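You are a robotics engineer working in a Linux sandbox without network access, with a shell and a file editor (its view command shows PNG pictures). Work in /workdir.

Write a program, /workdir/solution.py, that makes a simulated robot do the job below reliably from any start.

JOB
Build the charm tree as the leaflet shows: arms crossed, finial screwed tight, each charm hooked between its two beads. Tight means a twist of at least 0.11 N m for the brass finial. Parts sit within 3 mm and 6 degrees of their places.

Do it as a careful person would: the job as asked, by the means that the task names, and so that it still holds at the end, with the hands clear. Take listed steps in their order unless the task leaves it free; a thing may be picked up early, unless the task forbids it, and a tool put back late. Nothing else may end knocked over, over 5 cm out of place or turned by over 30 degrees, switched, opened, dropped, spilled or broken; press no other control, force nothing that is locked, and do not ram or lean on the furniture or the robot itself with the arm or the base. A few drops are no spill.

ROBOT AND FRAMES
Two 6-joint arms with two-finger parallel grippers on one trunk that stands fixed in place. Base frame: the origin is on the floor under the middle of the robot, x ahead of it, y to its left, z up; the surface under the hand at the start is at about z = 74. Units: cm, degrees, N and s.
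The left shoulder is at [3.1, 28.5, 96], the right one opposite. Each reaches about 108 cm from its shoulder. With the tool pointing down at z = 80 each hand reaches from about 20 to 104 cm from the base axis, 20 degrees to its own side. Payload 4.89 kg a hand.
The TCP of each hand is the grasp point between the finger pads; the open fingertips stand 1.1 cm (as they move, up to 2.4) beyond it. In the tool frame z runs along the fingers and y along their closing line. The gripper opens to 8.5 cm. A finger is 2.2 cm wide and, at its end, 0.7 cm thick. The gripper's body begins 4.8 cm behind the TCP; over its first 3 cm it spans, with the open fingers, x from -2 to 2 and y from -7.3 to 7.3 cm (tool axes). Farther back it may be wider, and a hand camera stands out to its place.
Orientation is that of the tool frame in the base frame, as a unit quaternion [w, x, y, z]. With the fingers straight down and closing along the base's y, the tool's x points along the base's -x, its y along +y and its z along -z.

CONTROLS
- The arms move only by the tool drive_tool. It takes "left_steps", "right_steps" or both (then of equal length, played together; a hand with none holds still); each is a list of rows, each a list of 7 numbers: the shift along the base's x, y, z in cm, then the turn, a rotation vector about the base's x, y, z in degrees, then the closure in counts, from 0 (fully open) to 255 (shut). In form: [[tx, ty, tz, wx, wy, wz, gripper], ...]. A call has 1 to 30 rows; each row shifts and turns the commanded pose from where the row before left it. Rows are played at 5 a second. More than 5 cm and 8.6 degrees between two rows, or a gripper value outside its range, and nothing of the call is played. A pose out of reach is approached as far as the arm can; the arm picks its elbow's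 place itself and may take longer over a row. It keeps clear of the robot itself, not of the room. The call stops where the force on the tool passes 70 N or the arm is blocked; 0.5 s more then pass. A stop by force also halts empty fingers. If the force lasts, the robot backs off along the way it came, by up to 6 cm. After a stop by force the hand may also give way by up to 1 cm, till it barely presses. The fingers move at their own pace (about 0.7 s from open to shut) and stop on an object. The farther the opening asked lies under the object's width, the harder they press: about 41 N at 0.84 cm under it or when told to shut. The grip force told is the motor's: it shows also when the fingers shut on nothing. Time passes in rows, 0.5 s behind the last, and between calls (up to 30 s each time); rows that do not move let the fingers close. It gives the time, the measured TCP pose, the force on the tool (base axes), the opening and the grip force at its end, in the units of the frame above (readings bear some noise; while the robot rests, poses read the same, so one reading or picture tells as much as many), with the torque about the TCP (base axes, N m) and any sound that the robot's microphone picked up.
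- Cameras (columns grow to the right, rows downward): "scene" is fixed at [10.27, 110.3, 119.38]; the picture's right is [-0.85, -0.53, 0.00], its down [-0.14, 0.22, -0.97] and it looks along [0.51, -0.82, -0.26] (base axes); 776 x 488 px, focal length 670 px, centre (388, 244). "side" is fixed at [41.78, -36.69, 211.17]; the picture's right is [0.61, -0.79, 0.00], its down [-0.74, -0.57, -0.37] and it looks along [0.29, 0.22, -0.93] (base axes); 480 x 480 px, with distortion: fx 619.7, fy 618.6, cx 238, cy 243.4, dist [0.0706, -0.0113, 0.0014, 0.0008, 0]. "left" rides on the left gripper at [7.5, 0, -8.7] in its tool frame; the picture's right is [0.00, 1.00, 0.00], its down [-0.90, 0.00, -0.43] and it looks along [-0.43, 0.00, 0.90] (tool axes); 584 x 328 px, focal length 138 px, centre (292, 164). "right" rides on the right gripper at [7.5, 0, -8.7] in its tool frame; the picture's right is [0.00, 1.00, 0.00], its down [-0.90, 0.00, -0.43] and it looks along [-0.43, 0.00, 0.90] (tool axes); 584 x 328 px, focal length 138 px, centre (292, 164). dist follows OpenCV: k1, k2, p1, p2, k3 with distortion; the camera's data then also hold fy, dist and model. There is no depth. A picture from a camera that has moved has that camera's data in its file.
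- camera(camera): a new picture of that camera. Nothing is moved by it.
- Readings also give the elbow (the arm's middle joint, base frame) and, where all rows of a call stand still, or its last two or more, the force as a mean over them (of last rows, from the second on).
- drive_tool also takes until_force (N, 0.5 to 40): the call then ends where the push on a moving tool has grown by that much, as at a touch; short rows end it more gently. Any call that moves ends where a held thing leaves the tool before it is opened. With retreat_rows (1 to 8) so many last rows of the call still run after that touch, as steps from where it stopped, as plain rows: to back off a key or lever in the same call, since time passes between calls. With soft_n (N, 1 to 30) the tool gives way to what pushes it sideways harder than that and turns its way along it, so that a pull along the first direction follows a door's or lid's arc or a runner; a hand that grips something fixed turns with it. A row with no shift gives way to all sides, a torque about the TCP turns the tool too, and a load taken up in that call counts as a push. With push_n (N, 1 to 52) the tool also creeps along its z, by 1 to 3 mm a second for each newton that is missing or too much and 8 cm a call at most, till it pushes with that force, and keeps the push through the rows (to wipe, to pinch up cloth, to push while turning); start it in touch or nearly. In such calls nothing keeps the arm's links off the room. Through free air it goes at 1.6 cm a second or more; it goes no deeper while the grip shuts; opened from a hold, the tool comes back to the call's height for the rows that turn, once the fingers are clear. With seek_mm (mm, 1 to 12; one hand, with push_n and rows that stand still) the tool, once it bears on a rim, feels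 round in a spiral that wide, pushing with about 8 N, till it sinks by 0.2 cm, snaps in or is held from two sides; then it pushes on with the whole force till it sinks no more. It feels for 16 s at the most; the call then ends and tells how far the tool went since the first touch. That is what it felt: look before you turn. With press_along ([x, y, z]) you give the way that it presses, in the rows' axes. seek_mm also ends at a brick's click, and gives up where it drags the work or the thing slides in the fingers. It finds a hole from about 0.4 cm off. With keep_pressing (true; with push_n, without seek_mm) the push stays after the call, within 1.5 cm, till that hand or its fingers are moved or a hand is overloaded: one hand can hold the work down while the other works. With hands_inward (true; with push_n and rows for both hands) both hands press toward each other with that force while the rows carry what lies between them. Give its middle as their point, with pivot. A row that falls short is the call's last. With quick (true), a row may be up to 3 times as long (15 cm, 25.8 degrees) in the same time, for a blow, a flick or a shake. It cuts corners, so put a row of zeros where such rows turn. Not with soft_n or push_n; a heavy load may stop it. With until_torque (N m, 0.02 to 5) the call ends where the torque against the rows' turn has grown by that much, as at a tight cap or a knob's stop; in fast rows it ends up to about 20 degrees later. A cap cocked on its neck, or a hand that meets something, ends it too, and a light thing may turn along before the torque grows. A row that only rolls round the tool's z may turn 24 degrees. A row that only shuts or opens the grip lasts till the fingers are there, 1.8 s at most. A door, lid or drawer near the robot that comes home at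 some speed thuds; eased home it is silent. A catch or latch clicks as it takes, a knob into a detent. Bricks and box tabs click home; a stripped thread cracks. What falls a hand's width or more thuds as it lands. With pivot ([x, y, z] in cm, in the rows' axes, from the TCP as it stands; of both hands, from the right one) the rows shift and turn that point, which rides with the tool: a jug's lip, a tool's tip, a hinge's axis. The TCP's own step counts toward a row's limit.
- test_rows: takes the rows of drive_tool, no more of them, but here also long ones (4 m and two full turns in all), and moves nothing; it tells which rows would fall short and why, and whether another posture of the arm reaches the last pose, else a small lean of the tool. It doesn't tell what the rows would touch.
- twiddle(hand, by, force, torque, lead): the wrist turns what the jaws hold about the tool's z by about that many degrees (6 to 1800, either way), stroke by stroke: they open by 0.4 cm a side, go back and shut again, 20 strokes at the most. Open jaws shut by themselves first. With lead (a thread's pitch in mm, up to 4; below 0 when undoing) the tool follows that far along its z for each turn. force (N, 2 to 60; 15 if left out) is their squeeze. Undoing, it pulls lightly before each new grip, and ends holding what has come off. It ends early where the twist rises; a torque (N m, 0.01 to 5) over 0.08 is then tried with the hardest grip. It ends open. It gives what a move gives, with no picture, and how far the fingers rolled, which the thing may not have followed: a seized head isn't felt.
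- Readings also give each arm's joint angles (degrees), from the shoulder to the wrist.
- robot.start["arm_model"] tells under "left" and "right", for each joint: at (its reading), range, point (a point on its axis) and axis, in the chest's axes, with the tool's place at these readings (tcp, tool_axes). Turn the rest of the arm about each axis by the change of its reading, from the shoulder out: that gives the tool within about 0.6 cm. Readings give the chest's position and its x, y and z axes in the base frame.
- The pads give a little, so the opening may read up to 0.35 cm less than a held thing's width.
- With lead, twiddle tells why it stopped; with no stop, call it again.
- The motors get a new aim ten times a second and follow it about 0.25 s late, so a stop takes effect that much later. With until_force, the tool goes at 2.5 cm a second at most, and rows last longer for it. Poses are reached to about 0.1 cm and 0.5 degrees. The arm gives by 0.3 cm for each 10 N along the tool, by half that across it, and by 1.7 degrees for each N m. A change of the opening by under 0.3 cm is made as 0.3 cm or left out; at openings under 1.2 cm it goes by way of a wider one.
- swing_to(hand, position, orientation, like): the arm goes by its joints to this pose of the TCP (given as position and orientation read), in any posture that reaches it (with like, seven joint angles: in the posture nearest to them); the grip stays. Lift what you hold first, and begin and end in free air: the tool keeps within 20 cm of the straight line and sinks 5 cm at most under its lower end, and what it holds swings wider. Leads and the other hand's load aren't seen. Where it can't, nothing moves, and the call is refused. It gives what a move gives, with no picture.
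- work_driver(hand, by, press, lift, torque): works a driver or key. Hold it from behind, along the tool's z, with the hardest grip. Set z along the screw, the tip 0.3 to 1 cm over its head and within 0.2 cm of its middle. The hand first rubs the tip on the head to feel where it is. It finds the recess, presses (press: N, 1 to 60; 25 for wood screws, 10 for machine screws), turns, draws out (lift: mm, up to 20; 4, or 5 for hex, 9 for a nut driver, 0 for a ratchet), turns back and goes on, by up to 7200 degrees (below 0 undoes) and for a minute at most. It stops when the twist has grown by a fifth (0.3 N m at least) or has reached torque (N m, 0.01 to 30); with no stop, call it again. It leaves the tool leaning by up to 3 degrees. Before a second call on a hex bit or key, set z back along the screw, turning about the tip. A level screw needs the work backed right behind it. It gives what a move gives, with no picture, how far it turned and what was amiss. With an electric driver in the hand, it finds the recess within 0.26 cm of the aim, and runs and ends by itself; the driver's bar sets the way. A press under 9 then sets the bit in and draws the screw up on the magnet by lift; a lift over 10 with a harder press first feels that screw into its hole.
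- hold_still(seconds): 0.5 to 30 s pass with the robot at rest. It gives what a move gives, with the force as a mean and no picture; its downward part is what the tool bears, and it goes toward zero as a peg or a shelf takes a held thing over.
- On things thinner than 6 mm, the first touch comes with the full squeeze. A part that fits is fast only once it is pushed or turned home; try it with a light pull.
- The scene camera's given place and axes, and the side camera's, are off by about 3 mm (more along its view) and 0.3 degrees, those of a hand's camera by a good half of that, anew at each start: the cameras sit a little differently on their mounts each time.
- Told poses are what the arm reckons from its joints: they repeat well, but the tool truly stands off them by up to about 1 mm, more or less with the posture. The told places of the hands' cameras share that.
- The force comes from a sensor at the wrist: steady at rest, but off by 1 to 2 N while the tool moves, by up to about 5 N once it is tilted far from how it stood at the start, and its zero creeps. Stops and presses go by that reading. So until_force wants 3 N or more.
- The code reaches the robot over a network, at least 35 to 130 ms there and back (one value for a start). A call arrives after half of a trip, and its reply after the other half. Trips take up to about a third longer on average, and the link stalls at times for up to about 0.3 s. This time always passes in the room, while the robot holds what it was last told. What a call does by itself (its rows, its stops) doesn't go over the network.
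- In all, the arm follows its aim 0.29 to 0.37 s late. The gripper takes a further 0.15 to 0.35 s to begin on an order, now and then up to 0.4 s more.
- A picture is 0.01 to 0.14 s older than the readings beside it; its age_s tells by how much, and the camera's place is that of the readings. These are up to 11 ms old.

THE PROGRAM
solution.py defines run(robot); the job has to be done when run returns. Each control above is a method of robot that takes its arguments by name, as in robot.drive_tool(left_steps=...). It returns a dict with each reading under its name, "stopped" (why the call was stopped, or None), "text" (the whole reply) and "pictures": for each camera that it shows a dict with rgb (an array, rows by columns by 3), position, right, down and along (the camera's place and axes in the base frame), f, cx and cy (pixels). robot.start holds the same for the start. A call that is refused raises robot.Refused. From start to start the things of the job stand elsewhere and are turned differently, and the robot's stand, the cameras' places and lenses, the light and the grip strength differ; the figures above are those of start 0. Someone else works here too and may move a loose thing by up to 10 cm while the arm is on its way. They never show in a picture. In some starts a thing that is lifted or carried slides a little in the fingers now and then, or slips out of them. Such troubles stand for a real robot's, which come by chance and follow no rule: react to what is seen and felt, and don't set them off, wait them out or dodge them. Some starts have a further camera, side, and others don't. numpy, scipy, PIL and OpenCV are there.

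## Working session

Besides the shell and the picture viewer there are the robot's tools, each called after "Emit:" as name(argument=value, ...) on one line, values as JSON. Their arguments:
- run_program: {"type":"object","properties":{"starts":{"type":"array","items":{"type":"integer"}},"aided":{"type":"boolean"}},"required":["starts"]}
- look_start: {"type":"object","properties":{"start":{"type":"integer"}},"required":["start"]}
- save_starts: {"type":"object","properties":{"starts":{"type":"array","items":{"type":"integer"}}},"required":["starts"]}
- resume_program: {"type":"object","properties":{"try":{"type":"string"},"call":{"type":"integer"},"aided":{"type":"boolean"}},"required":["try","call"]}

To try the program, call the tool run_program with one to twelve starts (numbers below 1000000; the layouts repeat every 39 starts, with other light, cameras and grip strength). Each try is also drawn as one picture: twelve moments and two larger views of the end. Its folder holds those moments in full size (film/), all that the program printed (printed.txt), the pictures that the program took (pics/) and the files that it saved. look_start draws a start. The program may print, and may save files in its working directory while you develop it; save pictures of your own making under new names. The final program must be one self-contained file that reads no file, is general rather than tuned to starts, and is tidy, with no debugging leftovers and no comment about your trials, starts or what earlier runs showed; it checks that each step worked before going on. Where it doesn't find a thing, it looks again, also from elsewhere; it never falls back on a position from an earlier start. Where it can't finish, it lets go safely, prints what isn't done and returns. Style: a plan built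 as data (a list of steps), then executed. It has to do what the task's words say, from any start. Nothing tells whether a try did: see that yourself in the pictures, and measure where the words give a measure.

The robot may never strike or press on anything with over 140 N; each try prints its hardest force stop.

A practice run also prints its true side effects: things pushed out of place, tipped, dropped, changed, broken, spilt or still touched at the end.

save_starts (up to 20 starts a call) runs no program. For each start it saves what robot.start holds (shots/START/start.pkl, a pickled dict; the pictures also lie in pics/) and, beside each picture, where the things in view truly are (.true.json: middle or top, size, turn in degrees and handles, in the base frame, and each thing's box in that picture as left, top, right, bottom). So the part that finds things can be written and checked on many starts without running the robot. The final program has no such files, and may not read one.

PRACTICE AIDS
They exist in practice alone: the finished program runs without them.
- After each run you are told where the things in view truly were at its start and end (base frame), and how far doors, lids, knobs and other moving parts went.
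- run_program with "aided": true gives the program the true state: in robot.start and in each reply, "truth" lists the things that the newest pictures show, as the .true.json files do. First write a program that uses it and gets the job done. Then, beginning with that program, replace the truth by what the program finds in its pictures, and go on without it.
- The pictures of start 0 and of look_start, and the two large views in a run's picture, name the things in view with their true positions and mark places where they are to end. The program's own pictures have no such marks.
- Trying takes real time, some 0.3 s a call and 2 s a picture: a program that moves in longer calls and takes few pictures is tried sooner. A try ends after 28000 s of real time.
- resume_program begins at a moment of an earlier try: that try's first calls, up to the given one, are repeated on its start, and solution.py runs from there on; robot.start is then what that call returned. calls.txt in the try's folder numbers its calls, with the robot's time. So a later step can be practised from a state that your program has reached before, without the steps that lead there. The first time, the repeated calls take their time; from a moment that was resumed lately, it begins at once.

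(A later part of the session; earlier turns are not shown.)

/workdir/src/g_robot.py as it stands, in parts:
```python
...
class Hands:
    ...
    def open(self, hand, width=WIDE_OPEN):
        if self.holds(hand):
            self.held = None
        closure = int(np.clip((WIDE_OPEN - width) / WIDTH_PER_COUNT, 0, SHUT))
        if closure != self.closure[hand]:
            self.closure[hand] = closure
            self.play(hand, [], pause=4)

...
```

```bash
cd /workdir && export OMP_NUM_THREADS=1; cat > t_stats.py <<'EOF'
import re,glob,sys,numpy as np
from collections import defaultdict
M=defaultdict(list); G=defaultdict(list); E=defaultdict(list); N=defaultdict(list); F=defaultdict(list)
for f in sorted(sum((glob.glob(f'runs/{r}_start*/log.txt') for r in sys.argv[1:]),[])):
    step=tag=None; n=0; prev=''
    for l in open(f):
        if '== STEP' in l: step=l.split('STEP ')[1].split(' real')[0]; n=0
        if ' look v' in l: tag=l.split()[5].split('-')[0]; pic=f[5:-8]+'/'+l.split()[3]
        m=re.search(r'locate (\d+) moved \((.*?)\) (.*?) (?:err \((.*?)\)|no truth).* match (\S+)',l)
        if m:
            M[m[3],tag].append((float(m[5]),pic))
            if m[4] and tag=='build_in': E['tree '+m[3]].append((np.hypot(*map(float,m[4].split()[:2])),pic))
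        m=re.search(r'seen .* match (\S+) (.*?) (err|no truth)',l)
        if m: G[m[2]].append((float(m[1]),pic))
        if 'stop:' in l: n+=1
        m=re.search(r'fitted (\w+) \((.*?)\)',l)
        if m: N[step.split()[-1] if 'charm' in step else step].append(n); n=0; F[m[1]].append(pic)
low=lambda v,k=3:' '.join('%.2f@%s'%x for x in sorted(v)[:k])
for k in sorted(M): print('locate',k,len(M[k]),'med %.2f'%np.median([x[0] for x in M[k]]),low(M[k],2))
for k in sorted(G): print('seen',k,len(G[k]),'med %.2f'%np.median([x[0] for x in G[k]]),low(G[k],2))
for k in N: print('stops',k,dict(zip(*[map(int,a) for a in np.unique(N[k],return_counts=True)])))
print({k:len(v) for k,v in F.items()},F['False'])
EOF
python3 t_stats.py 015 016 017 018 | sed 's/_start/s/g'
```

```text
locate ('arm', 'build_in') 450 med 0.54 0.31@015s1/v062 0.32@016s36/v082
locate ('arm', 'set_down') 1 med 0.60 0.60@017s22/v038
locate ('arm', 'take') 120 med 0.62 0.42@015s17/v033 0.42@017s23/v033
locate ('blue charm', 'build_in') 47 med 0.52 0.32@018s146/v101 0.37@016s18/v135
locate ('blue charm', 'take') 100 med 0.41 0.20@017s20/v165 0.22@017s20/v166
locate ('finial', 'build_in') 26 med 0.78 0.58@018s117/v056 0.67@017s20/v081
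locate ('finial', 'screw_down') 52 med 0.77 0.68@015s1/v045 0.68@017s27/v070
locate ('finial', 'take') 62 med 0.83 0.65@017s20/v077 0.75@018s125/v039
locate ('foot', 'build_in') 58 med 0.68 0.45@017s25/v038 0.50@016s36/v038
locate ('foot', 'set_down') 30 med 0.74 0.69@018s120/v012 0.69@018s121/v012
locate ('foot', 'take') 67 med 0.70 0.58@018s120/v008 0.61@017s26/v016
locate ('green charm', 'build_in') 49 med 0.55 0.39@018s138/v075 0.44@015s10/v087
locate ('green charm', 'take') 106 med 0.57 0.28@017s26/v114 0.39@018s125/v076
locate ('mast', 'build_in') 136 med 0.74 -1.00@016s19/v082 -1.00@018s138/v042
locate ('mast', 'set_down') 1 med 0.83 0.83@016s36/v017
locate ('mast', 'take') 72 med 0.80 0.62@015s10/v020 0.68@017s25/v034
locate ('red charm', 'build_in') 50 med 0.57 0.41@015s9/v069 0.43@018s138/v063
locate ('red charm', 'set_down') 3 med 0.51 0.50@017s22/v135 0.51@016s36/v131
locate ('red charm', 'take') 122 med 0.54 0.27@017s27/v090 0.34@017s27/v089
locate ('spacer', 'build_in') 28 med 0.78 0.65@018s132/v043 0.72@015s1/v031
locate ('spacer', 'set_down') 3 med 0.79 0.77@018s145/v012 0.79@015s9/v012
locate ('spacer', 'take') 70 med 0.76 0.48@016s18/v056 0.51@018s132/v039
locate ('yellow charm', 'build_in') 52 med 0.52 -1.00@018s120/v052 0.41@018s132/v069
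locate ('yellow charm', 'set_down') 2 med 0.47 0.41@016s35/v087 0.54@017s20/v134
locate ('yellow charm', 'take') 118 med 0.56 0.38@016s35/v061 0.38@017s20/v130
seen arm 175 med 0.64 0.42@015s17/v022 0.43@017s23/v034
seen blue charm 146 med 0.40 0.26@016s18/v134 0.26@016s19/v142
seen finial 87 med 0.48 0.34@017s20/v065 0.37@017s20/v078
seen foot 94 med 0.77 0.52@015s9/v017 0.60@018s149/v009
seen green charm 154 med 0.49 0.19@017s26/v115 0.35@017s26/v116
seen mast 130 med 0.79 0.59@017s25/v016 0.61@015s10/v023
seen red charm 175 med 0.48 0.17@016s36/v087 0.28@017s27/v091
seen spacer 104 med 0.64 0.33@016s19/v041 0.35@016s18/v057
seen yellow charm 174 med 0.45 0.24@016s35/v086 0.31@016s35/v063
stops mast {1: 12, 2: 9, 3: 3, 4: 1, 6: 1, 7: 1, 9: 1, 27: 1}
stops lower arm {0: 28}
stops spacer {0: 2, 1: 21, 2: 2, 3: 3}
stops upper arm {1: 26}
stops finial {2: 24, 4: 2}
stops charm {0: 193, 1: 5}
{'True': 334, 'False': 1} ['017s20/v028']
```

```bash
cd /workdir && awk '/STEP mast/{f=1} /STEP lower/{f=0} f' runs/017_start20/log.txt | grep -v "seen (" | cut -c1-215 | awk '/stop:/{n++; if(n>4 && n<27) next} {print}' | sed 's/stopped in row//; s/before.*after/after/'; for f in runs/01[5678]_start*/log.txt; do awk -v f=$f '/STEP mast/{n=0;on=1} /STEP lower/{if(on)print f,n,g,l; on=0} on&&/stop:/{n++} on&&/gauge/{g=$0; sub(/.*after mast/,"",g)} on&&/locate.*foot/{l=$0; sub(/.*foot/,"foot",l)}' $f; done | sort -k2 -n | tail -12 | sed 's/runs.//; s/.log.txt//'
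```

```text
 159.2 c063 == STEP mast real 322
 159.2 c063   choose ['mast'] {} left cost 1.7 lean 0 tilt 50 0.2s
 164.4 c066 look v023 left take-new (86.4 16.3 90.4) tilt 50
 164.4 c066   locate 1 moved (0.22 -0.18 0.00) mast err (0.15 -0.00 0.05) yaw -0.1 lean 0.0/0 match 0.81
 168.6 c069 look v024 left take-new (91.3 15.4 86.6) tilt 50
 168.6 c069   locate 1 moved (-0.01 0.03 0.00) mast err (0.14 0.02 0.05) yaw -0.1 lean 0.0/0 match 0.80
 170.7 c071 look v025 left take-new (91.3 15.4 86.6) tilt 50
 172.8 c073 look v026 left take-new (91.3 15.5 89.8) tilt 50
 172.8 c073   gauge (0.00 0.00 0.00) turn 0.0 after mast err (0.06 0.02 0.01) yaw -0.4 lean 0.1/0
 172.8 c073   took mast left 2.0 F (0.3 -0.4 -0.4)
 172.8 c073   choose ['mast'] {} left cost 1.2 lean 0 tilt 50 0.1s
 176.0 c075 look v027 left build_in-put_on (67.7 -4.2 93.8) tilt 50
 176.0 c075   gauge (0.00 0.00 0.00) turn -0.0 after mast err (0.01 -0.12 -0.00) yaw -0.6 lean 0.2/0
 176.0 c075   locate 1 moved (0.05 -0.04 0.00) foot err (0.11 -0.05 0.00) yaw 0.0 lean 0.0/0 match 0.70
 177.6 c077 look v028 left build_in-put_on (67.8 -4.2 90.8) tilt 50
 177.6 c077   gauge (0.00 -0.00 0.00) turn 0.0 after mast err (0.12 -0.05 -0.00) yaw -0.1 lean 0.4/0
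 177.6 c077   locate 1 moved (0.03 -0.03 0.00) foot err (0.14 -0.09 0.00) yaw -0.0 lean 0.0/0 match 0.67
 184.0 c081   stop:  11 (left hand): FORCE | [] ('(0.2 -0.9 -0.7)', '(68.01 -4.51 77.41)', 2.0)
 187.9 c084   stop:  6 (left hand): FORCE | [] ('(0.6 -1.1 -0.1)', '(67.90 -4.35 77.60)', 2.0)
 191.9 c087   stop:  7 (left hand): FORCE | [] ('(0.2 -0.8 -1.1)', '(68.13 -4.62 77.54)', 2.0)
 195.9 c090   stop:  7 (left hand): FORCE | [] ('(1.1 -1.1 -0.2)', '(67.94 -4.53 77.49)', 2.0)
 291.6 c159   stop:  7 (left hand): FORCE | [] ('(0.6 -0.9 0.1)', '(68.01 -4.04 77.59)', 2.0)
 293.0 c160   fitted False (-0.03 0.42 3.21) F (0.1 -0.8 -1.1)
 294.1 c162 look v029 left build_in-put_on (67.8 -4.2 93.8) tilt 50
 294.1 c162   gauge (0.00 0.00 0.00) turn -0.0 after mast err (0.04 -0.05 0.04) yaw 0.0 lean 0.2/1
 294.1 c162   locate 1 moved (-0.01 0.06 0.00) foot err (0.13 -0.02 0.00) yaw -0.1 lean 0.1/0 match 0.69
 295.7 c164 look v030 left build_in-put_on (67.8 -4.2 90.8) tilt 50
 295.7 c164   gauge (-0.00 0.00 0.00) turn -0.0 after mast err (0.05 -0.11 -0.07) yaw 0.0 lean 0.5/0
 295.7 c164   locate 1 moved (-0.02 -0.07 0.00) foot err (0.11 -0.09 0.00) yaw -0.1 lean 0.1/0 match 0.69
 304.3 c168   stop:  22 (left hand): FORCE | [] ('(0.6 -1.2 0.4)', '(68.08 -4.56 75.69)', 2.0)
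 304.3 c168   fitted True (0.07 -0.07 -0.01) F (0.6 -1.2 0.4)
 309.5 c171 look v031 left build_in-put_on (64.5 -1.1 91.4) tilt 50
 309.5 c171   locate 1 moved (0.11 -0.11 -0.11) mast err (0.21 -0.21 -0.06) yaw -0.1 lean 0.1/0 match 0.81
018_start138 2  err (0.09 -0.01 0.03) yaw -0.4 lean 0.4/0 foot err (0.11 -0.11 0.00) yaw -0.2 lean 0.0/0 match 0.74
018_start145 2  err (-0.00 0.04 0.03) yaw -0.1 lean 0.1/0 foot err (0.00 -0.06 0.00) yaw -0.3 lean 0.0/0 match 0.63
018_start148 2  err (0.01 -0.07 0.03) yaw 0.2 lean 0.1/0 foot err (0.11 0.02 0.00) yaw 0.3 lean 0.0/0 match 0.68
018_start149 2  err (0.11 0.01 0.08) yaw -0.1 lean 0.3/1 foot err (0.05 -0.05 0.00) yaw -0.2 lean 0.0/0 match 0.65
016_start19 3  err (0.12 -0.11 -0.08) yaw 0.0 lean 0.3/0 foot err (0.16 -0.02 0.00) yaw -0.3 lean 0.1/0 match 0.67
017_start27 3  err (0.10 -0.12 -0.04) yaw -0.1 lean 0.1/0 foot err (0.19 0.09 0.00) yaw 0.1 lean 0.1/0 match 0.66
018_start121 3  err (0.11 0.02 -0.04) yaw -0.6 lean 0.4/0 foot err (0.13 0.02 0.00) yaw 0.4 lean 0.1/0 match 0.57
015_start1 4  err (0.06 -0.08 0.01) yaw 0.4 lean 0.5/1 foot err (0.12 -0.18 0.00) yaw 0.3 lean 0.1/0 match 0.62
017_start23 6  err (0.11 -0.20 -0.07) yaw -0.2 lean 0.2/1 foot err (0.08 -0.04 0.00) yaw 0.7 lean 0.1/0 match 0.70
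017_start38 7  err (0.30 0.01 -0.05) yaw -1.0 lean 0.2/0 foot err (0.21 -0.03 0.00) yaw 0.1 lean 0.1/0 match 0.74
017_start37 9  err (0.09 -0.06 -0.06) yaw -0.8 lean 0.2/1 foot err (0.07 0.01 -0.00) yaw 0.3 lean 0.1/0 match 0.64
017_start20 28  err (0.05 -0.11 -0.07) yaw 0.0 lean 0.5/0 foot err (0.11 -0.09 0.00) yaw -0.1 lean 0.1/0 match 0.69
```

```bash
cd /workdir; ls; wc -l src/*; grep -c " OK " v/sim_*.txt; grep -v " OK .*]  *$" v/sim_*.txt | head -30; pgrep -af t_sim
```

```text
body.py
build.py
dev.py
ed.py
edges.json
explib.py
keep
lib.py
pics
runs
shots
show.py
solution.py
src
start0
study.py
t1.py
t2.py
t_any.py
t_bias.py
t_cal.py
t_close.py
t_cover.py
t_find.py
t_fing.py
t_gauge.py
t_moves.py
t_ov.py
t_prof.py
t_prof2.py
t_replay.py
t_scores.py
t_seek.py
t_show.py
t_sim.py
t_site.py
t_span.py
t_state.py
t_stats.py
t_tmp.py
t_truth.py
t_why.py
t_zoom.py
tools.py
v
    90 src/a_head.py
   249 src/b_parts.py
   189 src/c_arm.py
   233 src/d_bench.py
   258 src/e_view.py
   225 src/f_find.py
   130 src/g_robot.py
   441 src/h_job.py
    46 src/y_plan.py
    63 src/z_drop.py
    32 src/z_fault.py
    79 src/z_rec.py
     6 src/z_survey.py
  2041 total
v/sim_a.txt:7
v/sim_b.txt:7
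```

```bash
cd /workdir; cat build.py
```

```text
import sys,glob,os
mode=sys.argv[1] if len(sys.argv)>1 else 'final'
files=[f for f in sorted(glob.glob('/workdir/src/[a-y]_*.py'))]
def text(extra=()): return ''.join(open(f).read() for f in files+[f'/workdir/src/{e}.py' for e in extra])
if __name__=='__main__':
    open('/workdir/solution.py','w').write(text(sys.argv[1:] if mode!='final' else ()))
```

```bash
cd /workdir; cat src/a_head.py src/b_parts.py
```

```text
"""Build the charm tree: foot, mast, crossed arms with the spacer between them, finial and eight charms.

The parts are found by fitting solid models to the pictures of the two hand cameras. Grips and paths
are chosen against a model of the arms and of everything seen on the table. PLAN, at the end of the
file, lists the steps; each is checked before the next begins. Units are cm, degrees, N and N m.
"""
import heapq
from collections import Counter, namedtuple
from contextlib import suppress
from dataclasses import dataclass
from itertools import islice, product

import cv2
import numpy as np
from numpy.linalg import inv, norm
from scipy.sparse.csgraph import dijkstra
from scipy.spatial.distance import cdist
from scipy.spatial.transform import Rotation

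TABLE = 74.0
HANDS = ('left', 'right')


def other(hand):
    return HANDS[hand == 'left']


class Setback(Exception):
    """A step did not go as meant, and has to be begun anew."""


# ---------------------------------------------------------------------------------------------------
# Poses, as 4 x 4 matrices
# ---------------------------------------------------------------------------------------------------

def shift(x=0.0, y=0.0, z=0.0):
    pose = np.eye(4)
    pose[:3, 3] = x, y, z
    return pose


def turn(x=0.0, y=0.0, z=0.0):
    """The turn by a rotation vector."""
    pose = np.eye(4)
    pose[:3, :3] = cv2.Rodrigues(np.radians([x, y, z]))[0]
    return pose


def place(pose, points):
    """Points given in the frame of a pose, in the frame that the pose is given in."""
    return np.asarray(points) @ pose[:3, :3].T + pose[:3, 3]


def heading(pose):
    return np.degrees(np.arctan2(pose[1, 0], pose[0, 0]))


def angle(a, b):
    return np.degrees(np.arccos(np.clip(np.dot(a, b) / (norm(a) * norm(b)), -1, 1)))


def lean(pose):
    return angle(pose[:3, 2], (0, 0, 1))


def gap(a, b):
    return norm(a[:3, 3] - b[:3, 3])


def step_between(a, b):
    """The shift and the rotation vector, in base axes, that take pose a to pose b."""
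    rotation = Rotation.from_matrix(b[:3, :3] @ a[:3, :3].T)
    return np.r_[b[:3, 3] - a[:3, 3], rotation.as_rotvec(degrees=True)]


def stepped(pose, step):
    """The pose after a shift and a turn about its own origin."""
    moved = turn(*step[3:]) @ pose
    moved[:3, 3] = pose[:3, 3] + step[:3]
    return moved


def line(a, b, stride, swing=7.0):
    """Poses on the straight way from a to b, without a, at most a stride and a swing apart."""
    step = step_between(a, b)
    count = int(np.ceil(max(norm(step[:3]) / stride, norm(step[3:]) / swing, 1e-6)))
    return [stepped(a, step * (k + 1) / count) for k in range(count)]


DOWN = turn(y=180)


# ---------------------------------------------------------------------------------------------------
# The parts. Each has its z upward when it stands; its origin is at the middle of its underside,
# a charm's at the middle of its hook's loop, which opens toward x.
# ---------------------------------------------------------------------------------------------------

Solid = namedtuple('Solid', 'colour points flat')
Rest = namedtuple('Rest', 'pose yaws')
Grip = namedtuple('Grip', 'pose width cost askew', defaults=(0, 0))

FINGERTIP = 2.35
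GAPS = (5.6, 11.2)
SQUARE, AROUND = range(0, 360, 90), range(0, 360, 15)
FROM_THE_SIDE = ((90, 0.75), (75, 0.5), (60, 0.3), (45, 0.1))     # tilts and insets that suit a part lying flat


@dataclass
class Model:
    solids: list            # its looks, as convex solids; flat ones are drawn under all others
    balls: np.ndarray       # the room that it takes
    marks: list             # (colour, point) pairs by which it is first spotted
    rests: list             # the ways it may be found on the table, the usual one first
    turns: tuple = (0,)     # the turns about its z that leave it the same
    grips: list = ()        # the grips with which it can be built in
    rescues: list = ()      # further grips, only for setting it right after a fall
    stands: list = ()       # the poses over the table in which it may be let go, the best first
    flip: np.ndarray = None  # the turn end over end that leaves it the same, if there is one
    slack: float = 1.0      # how far it can slide in the fingers and still be held

    @property
    def middle(self):
        return np.mean([point for _, point in self.marks], axis=0)


def box(colour, x, y, z, flat=False):
    """A box of half sizes, or of ranges, along each axis."""
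    ranges = [(-size, size) if np.isscalar(size) else size for size in (x, y, z)]
    return Solid(colour, np.array(list(product(*ranges)), float), flat)


def lathe(colour, profile, pose=np.eye(4), flat=False, sides=16):
    """A convex solid turned about z from (radius, height) pairs."""
    around = np.arange(sides) * 2 * np.pi / sides
    rings = [np.c_[r * np.cos(around), r * np.sin(around), np.full(sides, z)] for r, z in profile]
    return Solid(colour, place(pose, np.vstack(rings)), flat)


def band(colour, path, thickness, width):
    """A strip bent along a path of (x, z) points, as a list of solids."""
    solids = []
    for a, b in zip(np.array(path[:-1]), np.array(path[1:])):
        side = np.array([a[1] - b[1], b[0] - a[0]]) * thickness / 2 / norm(b - a)
        corners = [(x, y * width / 2, z) for x, z in (a + side, a - side, b + side, b - side) for y in (-1, 1)]
        solids.append(Solid(colour, np.array(corners), False))
    return solids


def chain(start, end, radius, spacing=None):
    """Balls (x, y, z, radius) in a row, which stand for a shape when room is checked."""
    count = int(np.ceil(norm(np.subtract(end, start)) / (spacing or 1.2 * radius))) + 1
    return np.c_[np.linspace(start, end, count), np.full(count, radius)]


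def ring(reach, height, radius, count):
    around = (np.arange(count) + 0.5) * 2 * np.pi / count
    return np.c_[reach * np.cos(around), reach * np.sin(around), np.full(count, height), np.full(count, radius)]


def slab(x, y, height):
    r = height / 2
    return np.vstack([chain((u, r - y, r), (u, y - r, r), r, 2.2) for u in np.linspace(r - x, x - r, int(x) - 1)])


def grips_at(height, width, yaws, tilts, inset, ideal=0, cost=0):
    """Grips on a part's axis, tilted about the closing line; a tilt over 0 brings the camera low.

    The middle of the fingertips lies inset beyond the point of the axis at the given height.
    """
    return [Grip(shift(z=height) @ turn(z=yaw) @ turn(y=-tilt) @ DOWN @ shift(z=inset - FINGERTIP), width,
                 cost + abs(abs(tilt) - ideal) / 30) for yaw, tilt in product(yaws, tilts)]


def grips_to(low, width, yaws, tilts, inset=0.85, **liking):
    """Grips in which the pads reach down to the height low."""
    slopes = np.radians(np.abs(tilts))
    heights = low + inset * np.cos(slopes) + 1.1 * np.sin(slopes)
    return [grip for height, tilt in zip(heights, tilts) for grip in grips_at(height, width, yaws, [tilt], inset, **liking)]


def both_ways(*tilts):
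    return [side * tilt for tilt in tilts for side in (1, -1)]


def lying(height, middle, yaws, tipped=90):
    """The rest of a part on its side, with the given point of its axis over the origin."""
    return Rest(shift(z=height) @ turn(y=tipped) @ shift(z=-middle), yaws)


def foot_model():
    solids = [lathe('dark', [(7.2, 0), (7.2, 1.0), (6.2, 1.6)], flat=True, sides=40),
              lathe('gold', [(5.95, 1.61)], flat=True, sides=40),
              lathe('dark', [(5.65, 1.62)], flat=True, sides=40),
              box('dark', 2, 2, (1.6, 3.6), flat=True)]
    balls = np.vstack([ring(6.4, 0.8, 0.85, 32), ring(4.2, 0.7, 0.95, 12), ring(1.4, 2.5, 1.15, 4)])
    marks = [('dark', (x, y, 1.0)) for x, y, _, _ in np.vstack([ring(6.5, 0, 0, 12), ring(3.5, 0, 0, 6)])]
    return Model(solids, balls, marks, [Rest(np.eye(4), (0,))], SQUARE,
                 grips_to(2.0, 4.0, SQUARE, [0] + both_ways(20, 35)), stands=[np.eye(4)])


def mast_model():
    shaft, post = np.linspace(1.9, 14.4, 5), np.linspace(14.4, 21.05, 6)
    solids = [box('wood', 0.7, 0.7, (0, 1.8), flat=True), lathe('gold', [(0.3, 21.05), (0.3, 22.3)], sides=8)]
    solids += [box('red', 1, 1, ends) for ends in zip(shaft, shaft[1:])]
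    solids += [box('wood', 0.5, 0.5, ends) for ends in zip(post, post[1:])]
    balls = np.vstack([chain((0, 0, 1.0), (0, 0, 13.3), 1.1), chain((0, 0, 14.8), (0, 0, 21.7), 0.6)])
    marks = [('red', (0, 0, z)) for z in np.linspace(2.5, 14, 8)] + [('wood', (0, 0, z)) for z in (16, 18, 20)]
    grips = [grip for low in (7.5, 9.5) for grip in grips_to(low, 2.0, SQUARE, (50, 60, 70, 80), 1.9, ideal=45)]
    grips += [grip._replace(askew=askew, cost=grip.cost + abs(askew) / 12) for askew in [0] + both_ways(10, 17)
              for grip in grips_to(9.0, 2.0, SQUARE, (55, 62, 70), ideal=60, cost=2)]
    grips += [grip for tilt, inset in FROM_THE_SIDE for grip in grips_at(9.5, 2.0, SQUARE, both_ways(tilt), inset, 75, 4)]
    rescues = [grip for height, (tilt, inset) in product((3.5, 6.5, 9.5, 12.5), FROM_THE_SIDE)
               for grip in grips_at(height, 2.0, SQUARE, both_ways(tilt, 180 - tilt), inset, 90, 5)]
    flat = lying(1.0, 10, range(0, 360, 6))
    return Model(solids, balls, marks, [Rest(shift(z=0.7), (0,)), flat], SQUARE, grips, rescues,
                 [shift(z=height) @ flat.pose @ turn(z=yaw) for height in (0, 1.5) for yaw in SQUARE], slack=5.0)


def arm_model():
    solids = [box('dark', 1.3, 1.3, (0, 1.4))]
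    beads = [middle + side for middle in GAPS for side in (-0.9, 0.9)]
    for way in (-90, 90):
        axis = shift(z=0.7) @ turn(y=way)
        solids += [lathe('gold', [(0.45, b - 0.45), (0.65, b - 0.15), (0.65, b + 0.15), (0.45, b + 0.45)], axis)
                   for b in beads]
        solids += [lathe('dark', [(0.4, start), (0.4, end - 0.45)], axis)
                   for start, end in zip([1.3] + [b + 0.45 for b in beads], beads)]
    balls = np.vstack([chain((-12, 0, 0.7), (12, 0, 0.7), 0.62, 0.9), ring(0.9, 0.7, 0.7, 4)])
    marks = [('gold', (side * b, 0, 0.7)) for b in beads for side in (-1, 1)]
    marks += [('dark', (side * x, y, 0.7)) for side in (-1, 1)
              for x, y in ((0.8, 0.8), (0.8, -0.8), (2.2, 0), (3.4, 0), (8.4, 0))]
    rescues = grips_to(0.6, 2.6, (0, 180), [0] + both_ways(20, 35), cost=3)
    rescues += [grip._replace(pose=shift(along, 0, 0.7) @ turn(x=roll) @ grip.pose, cost=4 + abs(along) / 3 + abs(roll) / 90)
                for along, roll in product(both_ways(2.8, 8.4), range(-75, 76, 15))
                for grip in grips_at(0, 0.8, (0, 180), [0] + both_ways(25), 0.5)]
    stands = [np.eye(4)] + [shift(z=1.7) @ turn(x=roll) @ shift(z=-0.7) for roll in both_ways(20, 40)]
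    return Model(solids, balls, marks, [Rest(np.eye(4), range(0, 180, 3))], (0, 180),
                 grips_to(0.2, 2.6, (0, 180), [0] + both_ways(20, 35)), rescues, stands, shift(z=1.4) @ DOWN)


def spacer_model():
    solids = [lathe('red', [(1.0, 0), (1.2, 0.25), (1.2, 3.75), (1.0, 4.0)])]
    marks = [('red', (0, 0, z)) for z in (0.4, 1.4, 2.6, 3.4)]
    grips = grips_to(1.0, 2.4, AROUND, [0, -50, -60, -70] + both_ways(20, 35), 1.1)
    grips += [grip for tilt, inset in FROM_THE_SIDE for grip in grips_at(2.4, 2.4, (0, 180), both_ways(tilt), inset + 0.2, 60, 3)]
    rescues = [Grip(shift(z=2) @ turn(x=90) @ grip.pose, 4.0, 6) for grip in grips_at(0, 4.0, (0, 180), range(-180, 180, 15), 0.3)]
    return Model(solids, chain((0, 0, 1.1), (0, 0, 2.9), 1.2), marks,
                 [Rest(np.eye(4), (0,)), lying(1.2, 2, range(0, 180, 15))], AROUND, grips, rescues,
                 [np.eye(4)], shift(z=4) @ DOWN, 2.5)


def finial_model():
    solids = [lathe('gold', [(1.1, 0), (1.42, 0.3), (1.48, 0.6), (1.49, 1.55), (1.2, 2.1), (0.52, 2.7)], sides=24),
              lathe('gold', [(0.52, 2.7), (0.05, 3.4)], sides=8)]
    balls = np.array([(0, 0, 1.2, 1.45), (0, 0, 2.8, 0.5)])
    marks = [('gold', (x, y, z)) for x, y, z, _ in ring(0.8, 0.8, 0, 4)] + [('gold', (0, 0, 2.3))]
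    grips = grips_to(0.25, 2.95, AROUND, [0, -50, -60, -70] + both_ways(20, 35))
    grips += grips_at(1.1, 2.95, (0, 180), both_ways(70, 80, 90, 100), 0.7, 80, 3)
    rescues = grips_at(1.1, 2.95, (0, 180), both_ways(115, 130, 145, 160, 175), 0.7, 130, 5)
    return Model(solids, balls, marks, [Rest(np.eye(4), (0,)), lying(1.1, 1.7, range(0, 360, 30), 128)], AROUND,
                 grips, rescues, [np.eye(4)] + [shift(z=0.55) @ turn(y=tilt) for tilt in both_ways(30)])


def charm_model(colour, pouch):
    loop = [(-0.87 * np.cos(a), 0.87 * np.sin(a)) for a in np.linspace(0, np.pi, 6)]
    solids = band('gold', [(0, -3.5), (0, -2.6), (-0.87, -1.15)] + loop + [(0.87, -0.3)], 0.2, 0.7)
    solids += [lathe('red', [(0.62, -10.0), (0.42, -7.5)], flat=True, sides=8)]
    if pouch:
        solids += [lathe(colour, [(0.8, -7.6), (1.6, -7.1), (2.0, -6.1), (1.75, -5.1), (0.7, -3.9)]),
                   lathe(colour, [(0.7, -3.9), (1.05, -3.2)])]
    else:
        up = np.linspace(-1.35, 1.35, 8)
        solids += [lathe(colour, zip(1.9 * np.cos(up), 1.9 * np.sin(up) - 5.5))]
    belly, girth = (-5.9, 4.0) if pouch else (-5.5, 3.8)
    balls = np.vstack([[(0, 0, 0, 0.95), (-0.4, 0, -1.7, 0.6), (0, 0, -3.2, 0.9), (0, 0, belly, girth / 2)],
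                       chain((0, 0, -9.4), (0, 0, -8.2), 0.6)])
    marks = [(colour, (x, y, z)) for x, y, z, _ in ring(1.1, -5.7, 0, 6)] + [(colour, (0, 0, -4.6))]
    rests = [Rest(shift(z=height), (0,)) for height in (10.4, 10.0, 13.0)] + [lying(1.9, belly, (0, 90))]
    return Model(solids, balls, marks, rests, (0,), grips_to(-0.9, 1.9, (90, 270), [0] + both_ways(10, 20, 30)),
                 stands=[shift(z=10.0)])


def block_model(x, y, height):
    marks = [('wood', (u, v, height)) for u, v in product((0.6 - x, 0, x - 0.6), np.linspace(0.6 - y, y - 0.6, 5))]
    return Model([box('wood', x, y, (0, height), flat=True)], slab(x, y, height), marks,
                 [Rest(np.eye(4), range(0, 90 if x == y else 180, 4))])


CHARMS = {'yellow': True, 'red': False, 'green': True, 'blue': False}
MODELS = {'foot': foot_model(), 'mast': mast_model(), 'arm': arm_model(), 'spacer': spacer_model(),
          'finial': finial_model(), 'mast block': block_model(3.5, 3.5, 2.6), 'charm block': block_model(6.5, 13, 3.0),
          **{colour + ' charm': charm_model(colour, pouch) for colour, pouch in CHARMS.items()}}
STOCK = {'foot': 1, 'mast': 1, **{colour + ' charm': 2 for colour in ('green', 'blue', 'red', 'yellow')},
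         'arm': 2, 'charm block': 1, 'mast block': 1, 'spacer': 1, 'finial': 1}


class Thing:
    """A part or block that has been seen; seat is its pose on the tree once it is built in."""

    def __init__(self, kind, pose, seat=None):
        self.kind, self.model, self.pose, self.seat = kind, MODELS[kind], pose, seat

    def balls(self, pose=None):
        balls = self.model.balls
        return np.c_[place(self.pose if pose is None else pose, balls[:, :3]), balls[:, 3]]

    def middle(self):
        return place(self.pose, self.model.middle)

    def rescues(self):
        """Grips for setting it right after a fall; a charm is then taken by its round body, from any side."""
        if not self.kind.endswith('charm'):
            return self.model.rescues
        *belly, radius = max(self.balls(), key=lambda ball: ball[3])
        level = inv(self.pose) @ shift(*belly) @ turn(z=heading(self.pose @ turn(y=90)))
        pivot, grips = shift(z=FINGERTIP - 0.9), []
        for grip in grips_at(0, 2 * radius, AROUND, [0] + both_ways(15, 30, 45, 60, 72), 0.9, 30, 2):
            for roll in (0, 12, -12):
                pose = level @ grip.pose @ pivot @ turn(x=roll) @ inv(pivot)
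                if abs(pose[2, 1]) < 0.55:
                    grips.append(Grip(pose, grip.width, grip.cost + abs(roll) / 10 + 2 * abs(pose[2, 1])))
        return grips

    def unlikeness(self, a, b):
        """How far its shape in one pose stands off its shape in another."""
        return cdist(self.balls(a), self.balls(b)).min(1).max()

    def settle(self, within):
        """Of the poses in which it looks the same, take the one nearest to a rest; that very rest if it is near."""
        turns = range(360) if self.model.turns is AROUND else self.model.turns
        ends = [np.eye(4)] + [self.model.flip] * (self.model.flip is not None)
        options = []
        for end, yaw, rest in product(ends, turns, self.model.rests):
            pose = self.pose @ end @ turn(z=yaw)
            ground = pose @ inv(rest.pose)
            level = shift(*ground[:2, 3], TABLE) @ turn(z=heading(ground)) @ rest.pose
            options.append((lean(ground) + abs(ground[2, 3] - TABLE), pose, level))
        _, pose, level = min(options, key=lambda option: option[0])
        self.pose = level if self.unlikeness(pose, level) < within else pose
```

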